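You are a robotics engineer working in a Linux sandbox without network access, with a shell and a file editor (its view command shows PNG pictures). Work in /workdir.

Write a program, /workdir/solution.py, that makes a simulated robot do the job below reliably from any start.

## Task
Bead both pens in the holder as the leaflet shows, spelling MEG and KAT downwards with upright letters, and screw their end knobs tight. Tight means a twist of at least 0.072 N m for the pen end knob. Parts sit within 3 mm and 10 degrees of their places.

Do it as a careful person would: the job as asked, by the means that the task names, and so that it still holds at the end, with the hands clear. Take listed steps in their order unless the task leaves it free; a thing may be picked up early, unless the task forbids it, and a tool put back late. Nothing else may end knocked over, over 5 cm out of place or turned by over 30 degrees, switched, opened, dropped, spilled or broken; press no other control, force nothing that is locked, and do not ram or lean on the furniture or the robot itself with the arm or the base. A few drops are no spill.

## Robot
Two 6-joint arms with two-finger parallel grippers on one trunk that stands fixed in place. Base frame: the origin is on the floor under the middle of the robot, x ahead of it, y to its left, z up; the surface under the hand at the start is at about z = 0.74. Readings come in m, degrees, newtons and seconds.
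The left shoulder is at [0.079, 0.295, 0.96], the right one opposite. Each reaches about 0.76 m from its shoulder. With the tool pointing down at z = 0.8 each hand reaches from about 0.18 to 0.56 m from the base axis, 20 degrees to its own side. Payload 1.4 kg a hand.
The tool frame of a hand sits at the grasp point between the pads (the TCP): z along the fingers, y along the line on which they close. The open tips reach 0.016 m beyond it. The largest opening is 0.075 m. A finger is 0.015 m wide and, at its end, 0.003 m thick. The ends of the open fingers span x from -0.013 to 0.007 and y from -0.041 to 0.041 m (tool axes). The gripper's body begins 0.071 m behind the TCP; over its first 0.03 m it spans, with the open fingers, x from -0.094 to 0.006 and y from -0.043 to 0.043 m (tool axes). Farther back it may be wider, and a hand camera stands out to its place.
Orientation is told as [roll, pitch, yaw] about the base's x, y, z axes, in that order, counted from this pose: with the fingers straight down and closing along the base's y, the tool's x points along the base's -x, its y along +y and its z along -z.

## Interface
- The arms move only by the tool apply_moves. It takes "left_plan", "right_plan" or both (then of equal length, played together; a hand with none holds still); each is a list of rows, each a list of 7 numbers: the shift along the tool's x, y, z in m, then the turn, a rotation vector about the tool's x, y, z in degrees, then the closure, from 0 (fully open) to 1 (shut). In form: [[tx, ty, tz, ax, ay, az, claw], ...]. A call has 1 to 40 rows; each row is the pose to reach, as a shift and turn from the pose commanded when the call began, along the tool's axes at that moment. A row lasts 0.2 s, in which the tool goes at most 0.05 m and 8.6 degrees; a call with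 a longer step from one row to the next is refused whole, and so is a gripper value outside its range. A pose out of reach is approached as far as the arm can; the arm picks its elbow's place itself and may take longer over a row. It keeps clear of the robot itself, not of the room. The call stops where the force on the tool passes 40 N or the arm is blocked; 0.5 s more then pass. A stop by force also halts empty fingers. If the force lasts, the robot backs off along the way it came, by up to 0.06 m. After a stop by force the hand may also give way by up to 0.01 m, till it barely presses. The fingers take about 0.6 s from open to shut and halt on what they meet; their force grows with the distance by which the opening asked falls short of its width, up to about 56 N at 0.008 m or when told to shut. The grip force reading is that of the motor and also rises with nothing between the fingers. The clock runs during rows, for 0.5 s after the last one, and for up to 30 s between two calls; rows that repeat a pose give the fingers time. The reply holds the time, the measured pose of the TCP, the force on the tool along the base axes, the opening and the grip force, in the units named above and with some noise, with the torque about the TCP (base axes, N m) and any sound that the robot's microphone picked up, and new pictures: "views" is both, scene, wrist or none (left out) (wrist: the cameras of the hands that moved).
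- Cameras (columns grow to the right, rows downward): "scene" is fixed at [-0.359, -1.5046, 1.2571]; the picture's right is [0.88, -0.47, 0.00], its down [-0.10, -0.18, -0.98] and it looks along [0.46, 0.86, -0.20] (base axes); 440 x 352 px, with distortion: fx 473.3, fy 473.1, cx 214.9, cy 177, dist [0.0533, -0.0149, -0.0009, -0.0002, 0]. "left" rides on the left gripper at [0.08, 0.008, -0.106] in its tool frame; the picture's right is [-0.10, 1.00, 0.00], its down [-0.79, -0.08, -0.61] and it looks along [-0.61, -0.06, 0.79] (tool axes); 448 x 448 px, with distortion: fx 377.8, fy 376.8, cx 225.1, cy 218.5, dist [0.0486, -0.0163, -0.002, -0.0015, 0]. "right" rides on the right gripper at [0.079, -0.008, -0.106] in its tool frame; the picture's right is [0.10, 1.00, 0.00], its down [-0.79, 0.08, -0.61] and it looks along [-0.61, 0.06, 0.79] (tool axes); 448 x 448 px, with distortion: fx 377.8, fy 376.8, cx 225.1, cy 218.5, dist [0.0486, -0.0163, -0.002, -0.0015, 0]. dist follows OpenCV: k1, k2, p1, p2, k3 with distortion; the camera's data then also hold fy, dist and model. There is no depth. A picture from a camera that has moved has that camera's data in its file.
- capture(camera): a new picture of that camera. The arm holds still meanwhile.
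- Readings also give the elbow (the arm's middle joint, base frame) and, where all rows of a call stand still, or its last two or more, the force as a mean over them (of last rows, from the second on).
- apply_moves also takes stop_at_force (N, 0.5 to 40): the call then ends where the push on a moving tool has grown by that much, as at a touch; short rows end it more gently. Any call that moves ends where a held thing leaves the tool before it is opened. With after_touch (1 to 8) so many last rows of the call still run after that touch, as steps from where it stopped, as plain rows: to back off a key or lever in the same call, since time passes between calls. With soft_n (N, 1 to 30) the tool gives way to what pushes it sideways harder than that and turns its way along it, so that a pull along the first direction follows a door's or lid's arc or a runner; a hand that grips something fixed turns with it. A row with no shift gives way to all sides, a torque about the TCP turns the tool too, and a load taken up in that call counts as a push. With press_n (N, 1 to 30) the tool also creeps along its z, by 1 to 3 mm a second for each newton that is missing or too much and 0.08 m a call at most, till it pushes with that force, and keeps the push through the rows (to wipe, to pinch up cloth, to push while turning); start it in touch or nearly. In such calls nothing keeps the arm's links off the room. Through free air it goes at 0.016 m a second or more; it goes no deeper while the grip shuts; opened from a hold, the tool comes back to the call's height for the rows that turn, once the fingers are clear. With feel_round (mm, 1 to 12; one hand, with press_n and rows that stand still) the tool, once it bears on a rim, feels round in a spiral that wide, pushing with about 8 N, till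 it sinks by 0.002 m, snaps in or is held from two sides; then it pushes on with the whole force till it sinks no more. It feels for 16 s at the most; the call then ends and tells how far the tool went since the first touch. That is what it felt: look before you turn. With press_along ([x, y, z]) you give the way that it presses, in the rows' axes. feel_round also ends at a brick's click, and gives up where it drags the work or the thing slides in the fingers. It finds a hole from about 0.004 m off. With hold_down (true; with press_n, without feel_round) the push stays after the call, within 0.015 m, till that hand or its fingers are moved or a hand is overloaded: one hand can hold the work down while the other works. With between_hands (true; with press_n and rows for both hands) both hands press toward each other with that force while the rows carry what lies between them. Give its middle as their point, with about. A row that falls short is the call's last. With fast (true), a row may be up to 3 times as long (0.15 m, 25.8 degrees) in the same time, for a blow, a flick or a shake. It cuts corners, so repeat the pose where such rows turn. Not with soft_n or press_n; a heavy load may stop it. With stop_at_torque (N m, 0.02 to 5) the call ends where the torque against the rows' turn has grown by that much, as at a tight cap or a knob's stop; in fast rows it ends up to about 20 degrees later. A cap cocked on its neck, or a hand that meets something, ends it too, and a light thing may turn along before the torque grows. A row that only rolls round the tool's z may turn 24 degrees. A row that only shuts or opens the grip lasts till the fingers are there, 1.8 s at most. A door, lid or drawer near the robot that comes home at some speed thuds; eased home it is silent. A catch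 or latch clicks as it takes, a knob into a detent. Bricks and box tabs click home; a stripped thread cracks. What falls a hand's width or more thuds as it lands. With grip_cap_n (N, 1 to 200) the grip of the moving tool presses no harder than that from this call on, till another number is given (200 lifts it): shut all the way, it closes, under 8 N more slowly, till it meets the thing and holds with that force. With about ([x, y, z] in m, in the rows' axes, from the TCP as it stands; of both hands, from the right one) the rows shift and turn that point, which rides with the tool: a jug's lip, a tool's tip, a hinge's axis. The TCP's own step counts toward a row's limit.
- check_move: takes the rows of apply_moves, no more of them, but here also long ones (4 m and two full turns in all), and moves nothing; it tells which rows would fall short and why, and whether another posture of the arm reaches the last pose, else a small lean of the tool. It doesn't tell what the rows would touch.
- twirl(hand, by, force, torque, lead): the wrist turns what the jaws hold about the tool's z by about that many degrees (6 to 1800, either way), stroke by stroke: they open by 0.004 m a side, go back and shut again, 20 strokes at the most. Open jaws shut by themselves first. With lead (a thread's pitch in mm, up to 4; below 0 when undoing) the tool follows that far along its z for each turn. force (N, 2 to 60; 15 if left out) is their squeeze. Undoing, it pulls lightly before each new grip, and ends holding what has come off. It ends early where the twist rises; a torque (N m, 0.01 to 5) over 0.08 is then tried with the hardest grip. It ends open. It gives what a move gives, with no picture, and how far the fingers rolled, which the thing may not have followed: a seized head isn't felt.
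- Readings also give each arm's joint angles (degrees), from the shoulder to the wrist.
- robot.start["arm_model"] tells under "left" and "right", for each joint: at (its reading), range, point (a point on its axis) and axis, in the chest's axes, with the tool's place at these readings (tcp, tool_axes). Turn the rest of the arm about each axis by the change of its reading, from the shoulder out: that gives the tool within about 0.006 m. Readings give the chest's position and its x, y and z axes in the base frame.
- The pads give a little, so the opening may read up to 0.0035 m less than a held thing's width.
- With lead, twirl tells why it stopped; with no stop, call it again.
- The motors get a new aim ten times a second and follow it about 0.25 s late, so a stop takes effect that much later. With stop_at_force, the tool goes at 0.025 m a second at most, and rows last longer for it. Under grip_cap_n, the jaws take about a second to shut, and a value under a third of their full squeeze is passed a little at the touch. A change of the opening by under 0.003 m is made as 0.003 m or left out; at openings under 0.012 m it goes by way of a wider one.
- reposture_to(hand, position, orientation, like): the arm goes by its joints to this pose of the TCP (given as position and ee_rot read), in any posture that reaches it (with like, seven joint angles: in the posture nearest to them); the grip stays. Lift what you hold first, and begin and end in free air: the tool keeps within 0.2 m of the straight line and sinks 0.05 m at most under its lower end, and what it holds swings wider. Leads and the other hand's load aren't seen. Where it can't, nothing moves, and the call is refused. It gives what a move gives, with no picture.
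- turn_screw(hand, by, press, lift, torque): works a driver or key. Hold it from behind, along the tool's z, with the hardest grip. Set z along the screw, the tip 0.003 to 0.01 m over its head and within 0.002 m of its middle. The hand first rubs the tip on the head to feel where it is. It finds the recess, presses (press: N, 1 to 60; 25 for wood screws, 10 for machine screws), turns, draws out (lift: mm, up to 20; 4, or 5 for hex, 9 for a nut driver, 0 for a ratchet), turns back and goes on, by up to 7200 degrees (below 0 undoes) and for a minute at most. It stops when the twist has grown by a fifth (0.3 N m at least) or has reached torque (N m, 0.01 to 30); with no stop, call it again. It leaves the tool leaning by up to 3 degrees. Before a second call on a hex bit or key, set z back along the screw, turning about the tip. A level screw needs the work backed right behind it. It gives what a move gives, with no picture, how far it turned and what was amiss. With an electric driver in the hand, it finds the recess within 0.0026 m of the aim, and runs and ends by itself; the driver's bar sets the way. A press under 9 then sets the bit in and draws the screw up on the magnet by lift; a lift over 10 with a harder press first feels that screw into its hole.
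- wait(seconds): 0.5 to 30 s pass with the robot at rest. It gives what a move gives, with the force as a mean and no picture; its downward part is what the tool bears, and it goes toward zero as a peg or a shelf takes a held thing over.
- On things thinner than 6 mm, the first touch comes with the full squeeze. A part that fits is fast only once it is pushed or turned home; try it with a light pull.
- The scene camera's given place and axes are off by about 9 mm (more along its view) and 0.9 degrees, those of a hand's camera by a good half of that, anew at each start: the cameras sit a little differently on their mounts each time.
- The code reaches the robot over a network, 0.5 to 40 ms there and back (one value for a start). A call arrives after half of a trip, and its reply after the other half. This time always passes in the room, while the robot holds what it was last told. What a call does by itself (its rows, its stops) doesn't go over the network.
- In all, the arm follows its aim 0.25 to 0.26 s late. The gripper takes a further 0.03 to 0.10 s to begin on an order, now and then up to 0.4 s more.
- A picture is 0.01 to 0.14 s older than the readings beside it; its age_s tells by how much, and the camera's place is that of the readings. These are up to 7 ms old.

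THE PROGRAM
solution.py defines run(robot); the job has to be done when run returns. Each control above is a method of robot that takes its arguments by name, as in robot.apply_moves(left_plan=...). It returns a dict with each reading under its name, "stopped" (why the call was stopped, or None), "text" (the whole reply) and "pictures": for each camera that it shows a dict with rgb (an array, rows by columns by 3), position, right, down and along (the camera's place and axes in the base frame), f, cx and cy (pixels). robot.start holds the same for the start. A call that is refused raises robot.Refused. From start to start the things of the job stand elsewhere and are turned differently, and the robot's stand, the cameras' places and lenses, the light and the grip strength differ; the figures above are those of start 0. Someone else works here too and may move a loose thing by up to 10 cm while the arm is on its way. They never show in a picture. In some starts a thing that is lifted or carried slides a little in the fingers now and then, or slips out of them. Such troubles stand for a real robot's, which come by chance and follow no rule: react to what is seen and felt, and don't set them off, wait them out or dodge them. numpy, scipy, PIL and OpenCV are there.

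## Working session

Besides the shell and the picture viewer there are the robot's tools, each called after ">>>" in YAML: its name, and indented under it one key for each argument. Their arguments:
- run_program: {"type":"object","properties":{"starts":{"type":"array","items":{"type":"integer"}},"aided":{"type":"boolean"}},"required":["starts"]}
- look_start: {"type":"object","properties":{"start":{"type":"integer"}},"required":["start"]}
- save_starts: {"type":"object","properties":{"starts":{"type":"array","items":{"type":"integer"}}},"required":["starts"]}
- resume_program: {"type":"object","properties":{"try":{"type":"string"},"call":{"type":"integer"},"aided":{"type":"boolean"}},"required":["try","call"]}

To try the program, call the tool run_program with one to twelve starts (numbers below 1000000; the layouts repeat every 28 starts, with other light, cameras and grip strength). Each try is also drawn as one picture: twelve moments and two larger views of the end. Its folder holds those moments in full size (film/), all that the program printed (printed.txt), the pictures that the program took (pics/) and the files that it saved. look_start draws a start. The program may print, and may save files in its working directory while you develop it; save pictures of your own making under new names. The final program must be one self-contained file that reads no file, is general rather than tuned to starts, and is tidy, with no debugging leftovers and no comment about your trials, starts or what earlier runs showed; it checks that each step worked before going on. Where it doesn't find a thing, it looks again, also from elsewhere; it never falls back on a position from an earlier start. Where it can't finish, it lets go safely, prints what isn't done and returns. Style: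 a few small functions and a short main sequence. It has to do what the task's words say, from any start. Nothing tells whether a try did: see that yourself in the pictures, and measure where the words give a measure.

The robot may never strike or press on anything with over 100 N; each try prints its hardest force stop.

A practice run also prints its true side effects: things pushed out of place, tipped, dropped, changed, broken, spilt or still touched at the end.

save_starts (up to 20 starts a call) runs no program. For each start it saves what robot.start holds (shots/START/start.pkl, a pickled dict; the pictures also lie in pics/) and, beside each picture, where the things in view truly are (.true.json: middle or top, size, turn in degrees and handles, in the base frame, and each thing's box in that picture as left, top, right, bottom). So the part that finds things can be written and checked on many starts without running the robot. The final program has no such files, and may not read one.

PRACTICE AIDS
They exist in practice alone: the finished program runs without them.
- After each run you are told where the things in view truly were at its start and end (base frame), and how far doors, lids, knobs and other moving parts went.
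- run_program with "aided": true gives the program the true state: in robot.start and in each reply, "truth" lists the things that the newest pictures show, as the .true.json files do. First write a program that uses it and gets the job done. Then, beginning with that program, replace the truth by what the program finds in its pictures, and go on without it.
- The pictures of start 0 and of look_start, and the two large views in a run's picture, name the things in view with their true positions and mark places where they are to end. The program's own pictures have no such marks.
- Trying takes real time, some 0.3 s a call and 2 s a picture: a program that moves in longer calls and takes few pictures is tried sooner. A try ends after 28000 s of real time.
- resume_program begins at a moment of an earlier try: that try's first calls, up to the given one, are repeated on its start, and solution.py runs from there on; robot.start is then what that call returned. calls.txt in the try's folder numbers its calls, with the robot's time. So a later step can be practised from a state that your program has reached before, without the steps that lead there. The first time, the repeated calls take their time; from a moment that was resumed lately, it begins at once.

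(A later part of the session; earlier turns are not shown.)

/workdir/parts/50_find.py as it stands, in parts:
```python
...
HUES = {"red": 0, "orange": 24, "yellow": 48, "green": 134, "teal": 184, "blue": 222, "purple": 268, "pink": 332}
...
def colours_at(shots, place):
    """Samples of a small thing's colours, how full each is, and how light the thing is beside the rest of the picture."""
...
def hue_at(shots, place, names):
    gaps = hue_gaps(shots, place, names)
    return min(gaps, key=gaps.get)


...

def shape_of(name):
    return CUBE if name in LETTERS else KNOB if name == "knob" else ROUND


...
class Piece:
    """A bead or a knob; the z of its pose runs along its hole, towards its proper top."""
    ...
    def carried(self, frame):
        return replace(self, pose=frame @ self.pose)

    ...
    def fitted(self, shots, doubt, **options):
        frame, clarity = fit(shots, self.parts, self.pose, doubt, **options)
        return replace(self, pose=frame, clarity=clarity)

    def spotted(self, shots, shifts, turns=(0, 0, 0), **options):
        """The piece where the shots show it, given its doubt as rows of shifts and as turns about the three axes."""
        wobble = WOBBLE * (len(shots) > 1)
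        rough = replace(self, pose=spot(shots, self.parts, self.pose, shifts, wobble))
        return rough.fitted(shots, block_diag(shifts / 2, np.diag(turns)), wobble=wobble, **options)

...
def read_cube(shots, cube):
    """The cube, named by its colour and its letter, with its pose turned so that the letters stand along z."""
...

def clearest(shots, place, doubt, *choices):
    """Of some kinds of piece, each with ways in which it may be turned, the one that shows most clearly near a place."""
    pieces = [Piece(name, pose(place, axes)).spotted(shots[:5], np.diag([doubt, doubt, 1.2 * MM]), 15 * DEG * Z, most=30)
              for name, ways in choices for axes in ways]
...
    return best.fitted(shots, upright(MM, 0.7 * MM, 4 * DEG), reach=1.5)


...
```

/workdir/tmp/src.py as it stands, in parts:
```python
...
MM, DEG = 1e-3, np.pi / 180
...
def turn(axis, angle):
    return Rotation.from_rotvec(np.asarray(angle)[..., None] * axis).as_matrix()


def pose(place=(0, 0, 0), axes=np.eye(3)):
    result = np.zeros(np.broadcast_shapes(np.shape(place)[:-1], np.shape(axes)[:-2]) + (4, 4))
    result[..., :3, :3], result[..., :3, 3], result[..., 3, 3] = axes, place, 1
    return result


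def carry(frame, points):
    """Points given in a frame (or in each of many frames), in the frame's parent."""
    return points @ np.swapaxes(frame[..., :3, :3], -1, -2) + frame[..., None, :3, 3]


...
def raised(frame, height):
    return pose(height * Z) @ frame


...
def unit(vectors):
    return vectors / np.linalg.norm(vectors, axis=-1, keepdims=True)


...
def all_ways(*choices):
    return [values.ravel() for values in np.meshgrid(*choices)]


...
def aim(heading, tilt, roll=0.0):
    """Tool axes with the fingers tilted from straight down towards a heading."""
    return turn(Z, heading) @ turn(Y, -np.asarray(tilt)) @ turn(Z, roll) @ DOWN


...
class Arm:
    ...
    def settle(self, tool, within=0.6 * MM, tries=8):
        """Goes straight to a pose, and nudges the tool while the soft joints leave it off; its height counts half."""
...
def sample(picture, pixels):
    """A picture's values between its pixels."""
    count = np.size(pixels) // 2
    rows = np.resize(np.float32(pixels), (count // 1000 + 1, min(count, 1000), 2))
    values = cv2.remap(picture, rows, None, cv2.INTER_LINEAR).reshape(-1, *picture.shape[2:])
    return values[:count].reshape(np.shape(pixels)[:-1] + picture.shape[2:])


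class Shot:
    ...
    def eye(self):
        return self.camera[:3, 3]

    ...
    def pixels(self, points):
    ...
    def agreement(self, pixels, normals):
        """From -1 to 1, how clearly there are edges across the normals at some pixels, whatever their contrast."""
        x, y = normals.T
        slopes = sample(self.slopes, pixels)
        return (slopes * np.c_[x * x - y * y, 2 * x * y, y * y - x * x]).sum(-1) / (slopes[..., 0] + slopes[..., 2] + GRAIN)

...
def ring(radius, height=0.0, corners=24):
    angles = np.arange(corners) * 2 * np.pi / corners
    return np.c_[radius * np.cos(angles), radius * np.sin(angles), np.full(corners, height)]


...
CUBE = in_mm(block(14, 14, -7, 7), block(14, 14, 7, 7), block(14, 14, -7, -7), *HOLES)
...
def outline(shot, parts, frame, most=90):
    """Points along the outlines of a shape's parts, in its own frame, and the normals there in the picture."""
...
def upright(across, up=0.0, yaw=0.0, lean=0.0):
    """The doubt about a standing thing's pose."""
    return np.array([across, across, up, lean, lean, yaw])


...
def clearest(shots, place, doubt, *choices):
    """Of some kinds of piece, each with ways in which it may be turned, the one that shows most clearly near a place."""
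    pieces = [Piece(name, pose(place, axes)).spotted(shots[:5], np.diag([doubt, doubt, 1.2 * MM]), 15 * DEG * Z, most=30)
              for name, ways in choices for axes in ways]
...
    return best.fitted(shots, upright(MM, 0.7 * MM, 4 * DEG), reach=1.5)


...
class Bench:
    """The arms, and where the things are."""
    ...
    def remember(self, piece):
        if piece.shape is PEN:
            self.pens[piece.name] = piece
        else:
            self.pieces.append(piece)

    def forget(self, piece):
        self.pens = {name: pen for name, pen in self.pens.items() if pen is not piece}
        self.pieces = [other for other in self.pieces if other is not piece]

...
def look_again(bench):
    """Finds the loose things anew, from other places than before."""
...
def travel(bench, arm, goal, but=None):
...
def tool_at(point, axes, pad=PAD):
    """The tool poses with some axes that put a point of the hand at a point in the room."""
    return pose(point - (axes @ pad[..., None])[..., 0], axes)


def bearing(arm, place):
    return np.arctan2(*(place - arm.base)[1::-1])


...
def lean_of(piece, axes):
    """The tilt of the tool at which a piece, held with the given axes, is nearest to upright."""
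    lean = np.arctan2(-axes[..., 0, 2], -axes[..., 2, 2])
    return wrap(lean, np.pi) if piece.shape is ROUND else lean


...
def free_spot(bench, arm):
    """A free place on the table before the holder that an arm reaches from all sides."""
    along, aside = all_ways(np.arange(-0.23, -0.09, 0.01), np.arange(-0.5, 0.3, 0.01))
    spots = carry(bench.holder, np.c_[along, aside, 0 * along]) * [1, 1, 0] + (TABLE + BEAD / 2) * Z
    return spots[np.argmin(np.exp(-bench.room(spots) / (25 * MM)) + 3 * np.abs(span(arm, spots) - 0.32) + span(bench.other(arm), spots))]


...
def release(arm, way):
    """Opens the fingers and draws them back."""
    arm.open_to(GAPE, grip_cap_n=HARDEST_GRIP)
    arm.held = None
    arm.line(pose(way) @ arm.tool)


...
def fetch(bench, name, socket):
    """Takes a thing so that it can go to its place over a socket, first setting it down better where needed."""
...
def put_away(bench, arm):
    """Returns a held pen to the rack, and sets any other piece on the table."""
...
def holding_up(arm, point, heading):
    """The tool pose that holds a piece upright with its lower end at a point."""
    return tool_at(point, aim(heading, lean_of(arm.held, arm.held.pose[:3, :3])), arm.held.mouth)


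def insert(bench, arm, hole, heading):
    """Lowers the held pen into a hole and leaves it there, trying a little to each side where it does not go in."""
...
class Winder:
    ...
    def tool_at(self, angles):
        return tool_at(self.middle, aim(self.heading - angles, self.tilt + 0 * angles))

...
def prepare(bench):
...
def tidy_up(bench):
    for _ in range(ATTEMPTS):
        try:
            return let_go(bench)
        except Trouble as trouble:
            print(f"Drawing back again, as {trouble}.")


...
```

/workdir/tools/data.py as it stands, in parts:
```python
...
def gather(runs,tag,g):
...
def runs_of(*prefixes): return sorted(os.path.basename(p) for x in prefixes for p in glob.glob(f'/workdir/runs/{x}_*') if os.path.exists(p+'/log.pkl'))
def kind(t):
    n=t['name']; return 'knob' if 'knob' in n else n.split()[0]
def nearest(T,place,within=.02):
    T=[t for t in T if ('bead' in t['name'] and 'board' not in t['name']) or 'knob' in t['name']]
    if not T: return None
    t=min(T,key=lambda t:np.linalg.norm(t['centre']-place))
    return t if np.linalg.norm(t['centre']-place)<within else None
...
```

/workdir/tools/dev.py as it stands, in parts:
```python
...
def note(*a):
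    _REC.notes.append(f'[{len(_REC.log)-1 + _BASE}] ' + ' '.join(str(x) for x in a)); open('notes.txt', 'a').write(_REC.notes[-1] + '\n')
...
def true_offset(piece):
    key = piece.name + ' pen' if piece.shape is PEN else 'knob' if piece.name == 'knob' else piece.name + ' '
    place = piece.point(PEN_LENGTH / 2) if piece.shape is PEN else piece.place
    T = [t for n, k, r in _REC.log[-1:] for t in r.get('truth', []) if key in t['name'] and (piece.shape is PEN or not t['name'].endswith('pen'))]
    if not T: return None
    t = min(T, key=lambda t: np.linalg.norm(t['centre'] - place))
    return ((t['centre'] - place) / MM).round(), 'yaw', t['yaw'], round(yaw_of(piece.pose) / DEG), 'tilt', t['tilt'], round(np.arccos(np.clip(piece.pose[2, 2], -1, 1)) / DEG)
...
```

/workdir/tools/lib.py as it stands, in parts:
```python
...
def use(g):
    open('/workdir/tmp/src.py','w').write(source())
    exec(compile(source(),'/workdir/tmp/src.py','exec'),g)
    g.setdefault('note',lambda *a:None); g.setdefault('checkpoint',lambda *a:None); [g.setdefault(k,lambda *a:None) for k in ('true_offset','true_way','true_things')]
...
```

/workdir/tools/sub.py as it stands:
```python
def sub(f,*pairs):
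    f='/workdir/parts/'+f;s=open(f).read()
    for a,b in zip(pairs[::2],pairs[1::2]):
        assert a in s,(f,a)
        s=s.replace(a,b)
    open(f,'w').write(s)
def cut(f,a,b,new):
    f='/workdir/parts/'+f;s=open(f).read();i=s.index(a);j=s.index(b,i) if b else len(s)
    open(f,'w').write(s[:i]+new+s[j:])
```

View /workdir/tmp/a.png

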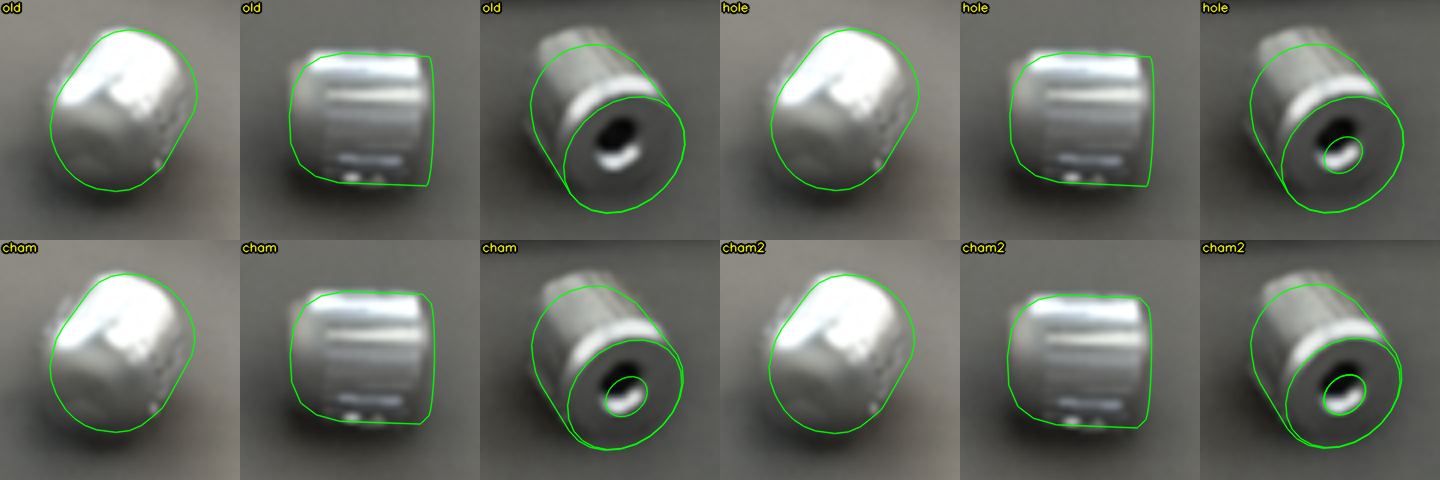

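```bash
cd /workdir && cat tmp/t81.txt; cat > tools/t90.py <<'E'
import sys; sys.path.insert(0,'/workdir/tools')
from data import *
use(globals())
lying=list(turn(Z,np.arange(8)*np.pi/4)@turn(Y,np.pi/2))
def cues(shots,knob):
    axis,st,ho=knob.pose[:3,2],[],[]
    for shot in shots:
        towards=unit(shot.eye-knob.place);side=unit(np.cross(axis,towards))
        a,h=all_ways(np.linspace(-1,1,15),np.linspace(-5,1,5)*MM)
        patch=knob.place+7*MM*(np.sin(a)[:,None]*side+np.cos(a)[:,None]*np.cross(side,axis))+h[:,None]*axis
        px=shot.pixels(patch);nrm=unit(shot.pixels(patch+MM*axis)-px)@[[0,-1],[1,0]]
        st.append(shot.agreement(px,nrm).mean())
        disc=np.vstack([ring(r*MM,-7.7*MM,12) for r in (.5,1.5,2.5)])
        dark=1-sample(shot.grey,shot.pixels(carry(knob.pose,disc))).min()/np.median(sample(shot.grey,px))
        ho.append((round(float(-towards@axis),2),round(float(dark),2)))
    return np.mean(st),[h for h in ho if h[0]>.2]
done=set()
for run,c,(shots,piece,seen),T in gather(runs_of(*sys.argv[1:]),'close',globals()):
    if isinstance(piece,Pen): continue
    t=nearest(T,seen.place+0,.035)
    if t is None or kind(t) not in('knob','white'): continue
    key=(run,tuple(np.round(t['centre'],2)))
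    if key in done: continue
    done.add(key)
    w=clearest(shots,seen.place,1.5*MM,('white',[np.eye(3)]));s=clearest(shots,seen.place,1.5*MM,('knob',[np.eye(3)]))
    R=[clearest(shots,seen.place,1.5*MM,('knob',[ax])) for ax in lying];C=[cues(shots,r) for r in R]
    k=np.argmax([r.clarity+.4*c[0] for r,c in zip(R,C)]);o=(k+4)%8
    print(run[-2:],c,kind(t),t['tilt'],t['yaw'] if t['tilt']>20 else '','| white %.2f | stand %.2f %.2f | lying %.2f %.2f'%(w.clarity,s.clarity,cues(shots,s)[0],R[k].clarity,C[k][0]),*((round(np.arctan2(R[k].pose[1,2],R[k].pose[0,2])/DEG),C[k][1],'| opp %.2f %.2f'%(R[o].clarity,C[o][0]),C[o][1]) if t['tilt']>20 else ()),flush=True)
E
python3 tools/t90.py 026 027
```

```text
0 white(0.71,0.10,7) s0.676 c12 t50 r-15 tw0 | green(0.70,-0.20,7) s0.644 c7 t40 r-15 tw13 | blue(0.70,-0.09,7) s0.672 c10 t45 r-30 tw24
1 knob(0.47,-0.26,7) s0.408 c12 t40 r0 tw0
2 red(0.63,0.02,7) s0.630 c5 t45 r0 tw30
3 orange(0.75,-0.16,7) s0.701 c15 t50 r45 tw34 | black(0.57,0.04,7) s0.618 c13 t35 r-45 tw0
4 green(0.58,-0.26,7) s0.525 c12 t20 r0 tw0 | purple(0.56,0.03,7) s0.573 c12 t30 r30 tw16 | red(0.69,-0.01,7) s0.700 c16 t50 r-45 tw35
5 
6 
7 
8 
47 119 white 0  | white 0.84 | stand 0.51 -0.43 | lying 0.67 0.18
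47 125 white 0  | white 0.73 | stand 0.39 -0.44 | lying 0.55 0.03
47 149 knob 0  | white 0.35 | stand 0.60 0.06 | lying 0.40 0.15
47 155 knob 0  | white 0.32 | stand 0.59 0.07 | lying 0.38 0.07
57 117 white 0  | white 0.79 | stand 0.42 -0.48 | lying 0.58 0.25
57 137 white 0  | white 0.83 | stand 0.51 -0.41 | lying 0.73 0.11
57 149 knob 90 14.0 | white 0.31 | stand 0.31 -0.24 | lying 0.36 0.38 103 [(0.78, 0.95)] | opp 0.31 0.21 [(0.81, 0.78)]
57 155 knob 0  | white 0.34 | stand 0.52 0.14 | lying 0.31 0.21
59 121 white 0  | white 0.80 | stand 0.42 -0.54 | lying 0.56 0.14
59 148 white 0  | white 0.78 | stand 0.43 -0.38 | lying 0.60 0.36
59 174 knob 0  | white 0.37 | stand 0.44 0.13 | lying 0.30 0.13
59 181 knob 0  | white 0.38 | stand 0.57 0.15 | lying 0.35 0.07
61 133 white 0  | white 0.80 | stand 0.55 -0.31 | lying 0.56 0.16
61 146 white 0  | white 0.78 | stand 0.34 -0.53 | lying 0.54 0.14
61 166 knob 0  | white 0.33 | stand 0.59 0.13 | lying 0.38 0.12
61 179 knob 0  | white 0.29 | stand 0.66 0.09 | lying 0.32 0.17
66 129 white 0  | white 0.69 | stand 0.37 -0.43 | lying 0.48 0.11
66 154 white 0  | white 0.15 | stand 0.12 -0.10 | lying 0.14 0.18
66 160 knob 0  | white 0.32 | stand 0.58 0.10 | lying 0.41 0.14
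66 173 knob 0  | white 0.42 | stand 0.66 0.06 | lying 0.48 0.06
67 124 white 0  | white 0.83 | stand 0.44 -0.44 | lying 0.57 0.21
67 551 knob 0  | white 0.34 | stand 0.53 0.08 | lying 0.34 0.09
67 557 knob 0  | white 0.32 | stand 0.70 0.22 | lying 0.44 0.16
79 119 white 0  | white 0.78 | stand 0.49 -0.38 | lying 0.57 0.27
79 338 knob 0  | white 0.31 | stand 0.49 0.11 | lying 0.30 0.10
79 344 knob 0  | white 0.35 | stand 0.64 0.10 | lying 0.38 0.09
79 913 white 0  | white 0.51 | stand 0.37 -0.32 | lying 0.41 0.36
81 123 white 0  | white 0.54 | stand 0.38 -0.28 | lying 0.60 0.22
81 191 white 0  | white 0.57 | stand 0.37 -0.25 | lying 0.36 0.33
82 124 white 0  | white 0.78 | stand 0.41 -0.41 | lying 0.53 0.24
82 529 white 0  | white 0.76 | stand 0.42 -0.44 | lying 0.58 0.28
82 614 knob 0  | white 0.32 | stand 0.54 0.06 | lying 0.31 0.01
82 841 knob 0  | white 0.33 | stand 0.48 0.10 | lying 0.33 0.11
84 122 white 0  | white 0.66 | stand 0.42 -0.40 | lying 0.58 0.32
84 144 white 0  | white 0.81 | stand 0.37 -0.46 | lying 0.62 0.13
84 330 knob 0  | white 0.31 | stand 0.60 0.08 | lying 0.37 0.12
84 336 knob 0  | white 0.41 | stand 0.72 0.22 | lying 0.41 -0.11
88 125 white 0  | white 0.75 | stand 0.39 -0.41 | lying 0.55 0.28
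93 147 white 0  | white 0.77 | stand 0.39 -0.39 | lying 0.55 0.30
94 121 white 0  | white 0.65 | stand 0.35 -0.41 | lying 0.49 0.13
94 539 white 0  | white 0.52 | stand 0.30 -0.29 | lying 0.43 0.48
94 556 white 0  | white 0.66 | stand 0.48 -0.22 | lying 0.51 0.11
94 649 knob 0  | white 0.47 | stand 0.64 0.05 | lying 0.48 -0.02
94 656 knob 0  | white 0.34 | stand 0.62 0.15 | lying 0.43 0.06/workdir/tools/t90.py:14: RuntimeWarning: invalid value encountered in scalar divide
  dark=1-sample(shot.grey,shot.pixels(carry(knob.pose,disc))).min()/np.median(sample(shot.grey,px))
```

```bash
cd /workdir/tools && cat > ed.py <<'E'
from sub import *
cut('50_find.py','def clearest(',None,'''def knurling(shot, knob):
    """From -1 to 1, how well the streaks on a knob's side run along its axis."""
    axis = knob.pose[:3, 2]
    sideways = unit(np.cross(axis, shot.eye - knob.place))
    angles, heights = all_ways(np.linspace(-1, 1, 15), np.linspace(-5, 1, 5) * MM)
    patch = knob.place + np.c_[7 * MM * np.sin(angles), 7 * MM * np.cos(angles), heights] @ [sideways, np.cross(sideways, axis), axis]
    pixels = shot.pixels(patch)
    return shot.agreement(pixels, unit(shot.pixels(patch + MM * axis) - pixels) @ [[0, -1], [1, 0]]).mean()


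def read_knob(shots, place):
    """A knob, standing or lying. It mirrors the table, so its streaks count as well as its outline."""
    knobs = [clearest(shots, place, 1.5 * MM, ("knob", [axes])) for axes in STANDING + LYING]
    knobs = [replace(knob, clarity=knob.clarity + 0.3 * np.mean([knurling(shot, knob) for shot in shots])) for knob in knobs]
    return max(knobs, key=lambda knob: knob.clarity + 0.05 * knob.stands)


def clearest(shots, place, doubt, *choices):
    """Of some kinds of piece, each with ways in which it may be turned, the one that shows most clearly near a place."""
    pieces = [Piece(name, pose(place, axes)).spotted(shots[:5], np.diag([doubt, doubt, 1.2 * MM]), 15 * DEG * Z, most=30)
              for name, ways in choices for axes in ways]
    best = max(pieces, key=lambda piece: piece.clarity + 0.08 * piece.stands)
    return best.fitted(shots, upright(MM, 0.7 * MM, 4 * DEG), reach=1.5)


def identify(shots, place):
    """The piece that lies about at a place."""
    cubes = ("red", turn(Z, np.array([0, 30, 60]) * DEG))
    place = clearest(shots, place, 6 * MM, cubes, ("white", STANDING), ("knob", STANDING)).place
    _, fullness, light = colours_at(shots, place)
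    if np.percentile(fullness, 70) > 0.2:
        piece = clearest(shots, place, 1.5 * MM, ("teal", STANDING) if hue_at(shots, place, HUES) == "teal" else cubes)
    elif light < 0.62:
        piece = clearest(shots, place, 1.5 * MM, cubes, ("black", STANDING + LYING[:4]))
    else:
        piece = clearest(shots, place, 1.5 * MM, cubes, ("white", STANDING + LYING[:4]), ("knob", STANDING))
        if piece.name == "knob" or piece.clarity < 0.45:
            piece = read_knob(shots, place)
    return read_cube(shots, piece) if piece.shape is CUBE else piece


''')
sub('50_find.py','def shape_of(name)','''STANDING, LYING = [np.eye(3)], list(turn(Z, np.arange(8) * np.pi / 4) @ turn(Y, np.pi / 2))


def shape_of(name)''')
E
python3 ed.py; cat > exp20.py <<'E'
def lay_down(bench, arm, heading):
    spot = free_spot(bench, arm)
    tool = tool_at(spot + 3 * MM * Z, aim(bearing(arm, spot) + heading, -35 * DEG), arm.held.middle)
    travel(bench, arm, raised(tool, 25 * MM)); arm.settle(tool, within=1.5 * MM, tries=2)
    bench.remember(arm.held.carried(arm.tool)); piece = bench.pieces[-1]
    release(arm, 25 * MM * Z)
    return piece
def experiment(robot):
    bench = Bench(robot); prepare(bench)
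    rng = np.random.default_rng(int(1e4 * robot.start['right_position'][0]) + int(robot.start['pictures']['left']['f'] * 10))
    socket = bench.sockets['pink']
    for name in ('knob', 'black', 'knob', 'white'):
        try:
            note('STEP', name)
            arm = fetch(bench, name, socket)
            piece = lay_down(bench, arm, rng.uniform(-70, 70) * DEG)
            others = [p for p in bench.pieces if p is not piece and p.name == name]
            for p in others: bench.forget(p)
            note('LAID')
            try:
                arm = fetch(bench, name, socket)
                note('FETCHED', true_offset(arm.held.carried(arm.tool)), round(lean_of(arm.held, arm.held.pose[:3, :3]) / DEG), round(np.arccos(-arm.tool[2, 2]) / DEG))
                put_away(bench, arm)
            finally:
                bench.pieces += [p for p in others if all(np.linalg.norm(p.place - q.place) > .02 for q in bench.pieces)]
        except Trouble as t:
            note('TROUBLE', t); tidy_up(bench)
    name = rng.choice(['pink', 'teal']); note('STEP drop', name)
    arm = fetch(bench, name, bench.sockets[name])
    travel(bench, arm, holding_up(arm, (bench.rack[:3, 3] + bench.holder[:3, 3]) / 2 + rng.uniform(-.03, .03, 3) * [1, 1, 0] + [0, 0, .02], bench.heading))
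    release(arm, 0 * Z); note('DROPPED', arm.reading['text'][-200:])
    look_again(bench)
E
cd ..; tools/build.sh tools/exp20.py; cat tmp/t81.txt | tail -19
```

```text
0 white(0.71,0.10,7) s0.676 c12 t50 r-15 tw0 | green(0.70,-0.20,7) s0.644 c7 t40 r-15 tw13 | blue(0.70,-0.09,7) s0.672 c10 t45 r-30 tw24
1 knob(0.47,-0.26,7) s0.408 c12 t40 r0 tw0
2 red(0.63,0.02,7) s0.630 c5 t45 r0 tw30
3 orange(0.75,-0.16,7) s0.701 c15 t50 r45 tw34 | black(0.57,0.04,7) s0.618 c13 t35 r-45 tw0
4 green(0.58,-0.26,7) s0.525 c12 t20 r0 tw0 | purple(0.56,0.03,7) s0.573 c12 t30 r30 tw16 | red(0.69,-0.01,7) s0.700 c16 t50 r-45 tw35
5 
6 
7 
8 
9 black(0.45,0.35,7) s0.389 c7 t0 r30 tw0
10 orange(0.78,-0.18,7) s0.728 c28 t60 r60 tw41 | white(0.71,-0.12,7) s0.680 c12 t45 r-30 tw0
11 white(0.76,-0.04,7) s0.743 c25 t65 r60 tw0 | black(0.68,0.03,7) s0.674 c13 t45 r30 tw0
12 purple(0.62,0.08,7) s0.601 c8 t25 r-30 tw14
13 
14 red(0.64,0.05,7) s0.633 c7 t45 r0 tw40
15 
```

```bash
cd /workdir && ls && wc -l parts/*.py && cat tools/exp20.py && ps aux | grep -c t81 && tail -30 tmp/t81.txt && df -h . | tail -1
```

```text
__pycache__
parts
pics
runs
shots
solution.py
start0
tmp
tools
   28 parts/00_head.py
  101 parts/10_geom.py
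   33 parts/20_kin.py
  106 parts/25_arm.py
  113 parts/30_shot.py
   45 parts/32_shapes.py
   75 parts/35_fit.py
  105 parts/40_calibrate.py
  295 parts/50_find.py
  120 parts/55_bench.py
   70 parts/58_survey.py
   74 parts/60_travel.py
  255 parts/65_grasp.py
   79 parts/68_fetch.py
   69 parts/70_pens.py
  100 parts/75_thread.py
   94 parts/80_knob.py
   49 parts/90_main.py
 1811 total
def lay_down(bench, arm, heading):
    spot = free_spot(bench, arm)
    tool = tool_at(spot + 3 * MM * Z, aim(bearing(arm, spot) + heading, -35 * DEG), arm.held.middle)
    travel(bench, arm, raised(tool, 25 * MM)); arm.settle(tool, within=1.5 * MM, tries=2)
    bench.remember(arm.held.carried(arm.tool)); piece = bench.pieces[-1]
    release(arm, 25 * MM * Z)
    return piece
def experiment(robot):
    bench = Bench(robot); prepare(bench)
    rng = np.random.default_rng(int(1e4 * robot.start['right_position'][0]) + int(robot.start['pictures']['left']['f'] * 10))
    socket = bench.sockets['pink']
    for name in ('knob', 'black', 'knob', 'white'):
        try:
            note('STEP', name)
            arm = fetch(bench, name, socket)
            piece = lay_down(bench, arm, rng.uniform(-70, 70) * DEG)
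            others = [p for p in bench.pieces if p is not piece and p.name == name]
            for p in others: bench.forget(p)
            note('LAID')
            try:
                arm = fetch(bench, name, socket)
                note('FETCHED', true_offset(arm.held.carried(arm.tool)), round(lean_of(arm.held, arm.held.pose[:3, :3]) / DEG), round(np.arccos(-arm.tool[2, 2]) / DEG))
                put_away(bench, arm)
            finally:
                bench.pieces += [p for p in others if all(np.linalg.norm(p.place - q.place) > .02 for q in bench.pieces)]
        except Trouble as t:
            note('TROUBLE', t); tidy_up(bench)
    name = rng.choice(['pink', 'teal']); note('STEP drop', name)
    arm = fetch(bench, name, bench.sockets[name])
    travel(bench, arm, holding_up(arm, (bench.rack[:3, 3] + bench.holder[:3, 3]) / 2 + rng.uniform(-.03, .03, 3) * [1, 1, 0] + [0, 0, .02], bench.heading))
    release(arm, 0 * Z); note('DROPPED', arm.reading['text'][-200:])
    look_again(bench)
2
0 white(0.71,0.10,7) s0.676 c12 t50 r-15 tw0 | green(0.70,-0.20,7) s0.644 c7 t40 r-15 tw13 | blue(0.70,-0.09,7) s0.672 c10 t45 r-30 tw24
1 knob(0.47,-0.26,7) s0.408 c12 t40 r0 tw0
2 red(0.63,0.02,7) s0.630 c5 t45 r0 tw30
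3 orange(0.75,-0.16,7) s0.701 c15 t50 r45 tw34 | black(0.57,0.04,7) s0.618 c13 t35 r-45 tw0
4 green(0.58,-0.26,7) s0.525 c12 t20 r0 tw0 | purple(0.56,0.03,7) s0.573 c12 t30 r30 tw16 | red(0.69,-0.01,7) s0.700 c16 t50 r-45 tw35
5 
6 
7 
8 
9 black(0.45,0.35,7) s0.389 c7 t0 r30 tw0
10 orange(0.78,-0.18,7) s0.728 c28 t60 r60 tw41 | white(0.71,-0.12,7) s0.680 c12 t45 r-30 tw0
11 white(0.76,-0.04,7) s0.743 c25 t65 r60 tw0 | black(0.68,0.03,7) s0.674 c13 t45 r30 tw0
12 purple(0.62,0.08,7) s0.601 c8 t25 r-30 tw14
13 
14 red(0.64,0.05,7) s0.633 c7 t45 r0 tw40
15 
16 green(0.62,-0.02,7) s0.644 c5 t40 r0 tw30
17 
18 green(0.57,-0.21,7) s0.523 c7 t0 r-60 tw0 | knob(0.56,0.03,8) s0.605 c13 t30 r-45 tw21
19 black(0.56,-0.08,7) s0.541 c7 t15 r-30 tw0 | yellow(0.52,-0.30,7) s0.462 c13 t0 r-60 tw10
/dev/vda        252G  8.0G   74G  10% /
```

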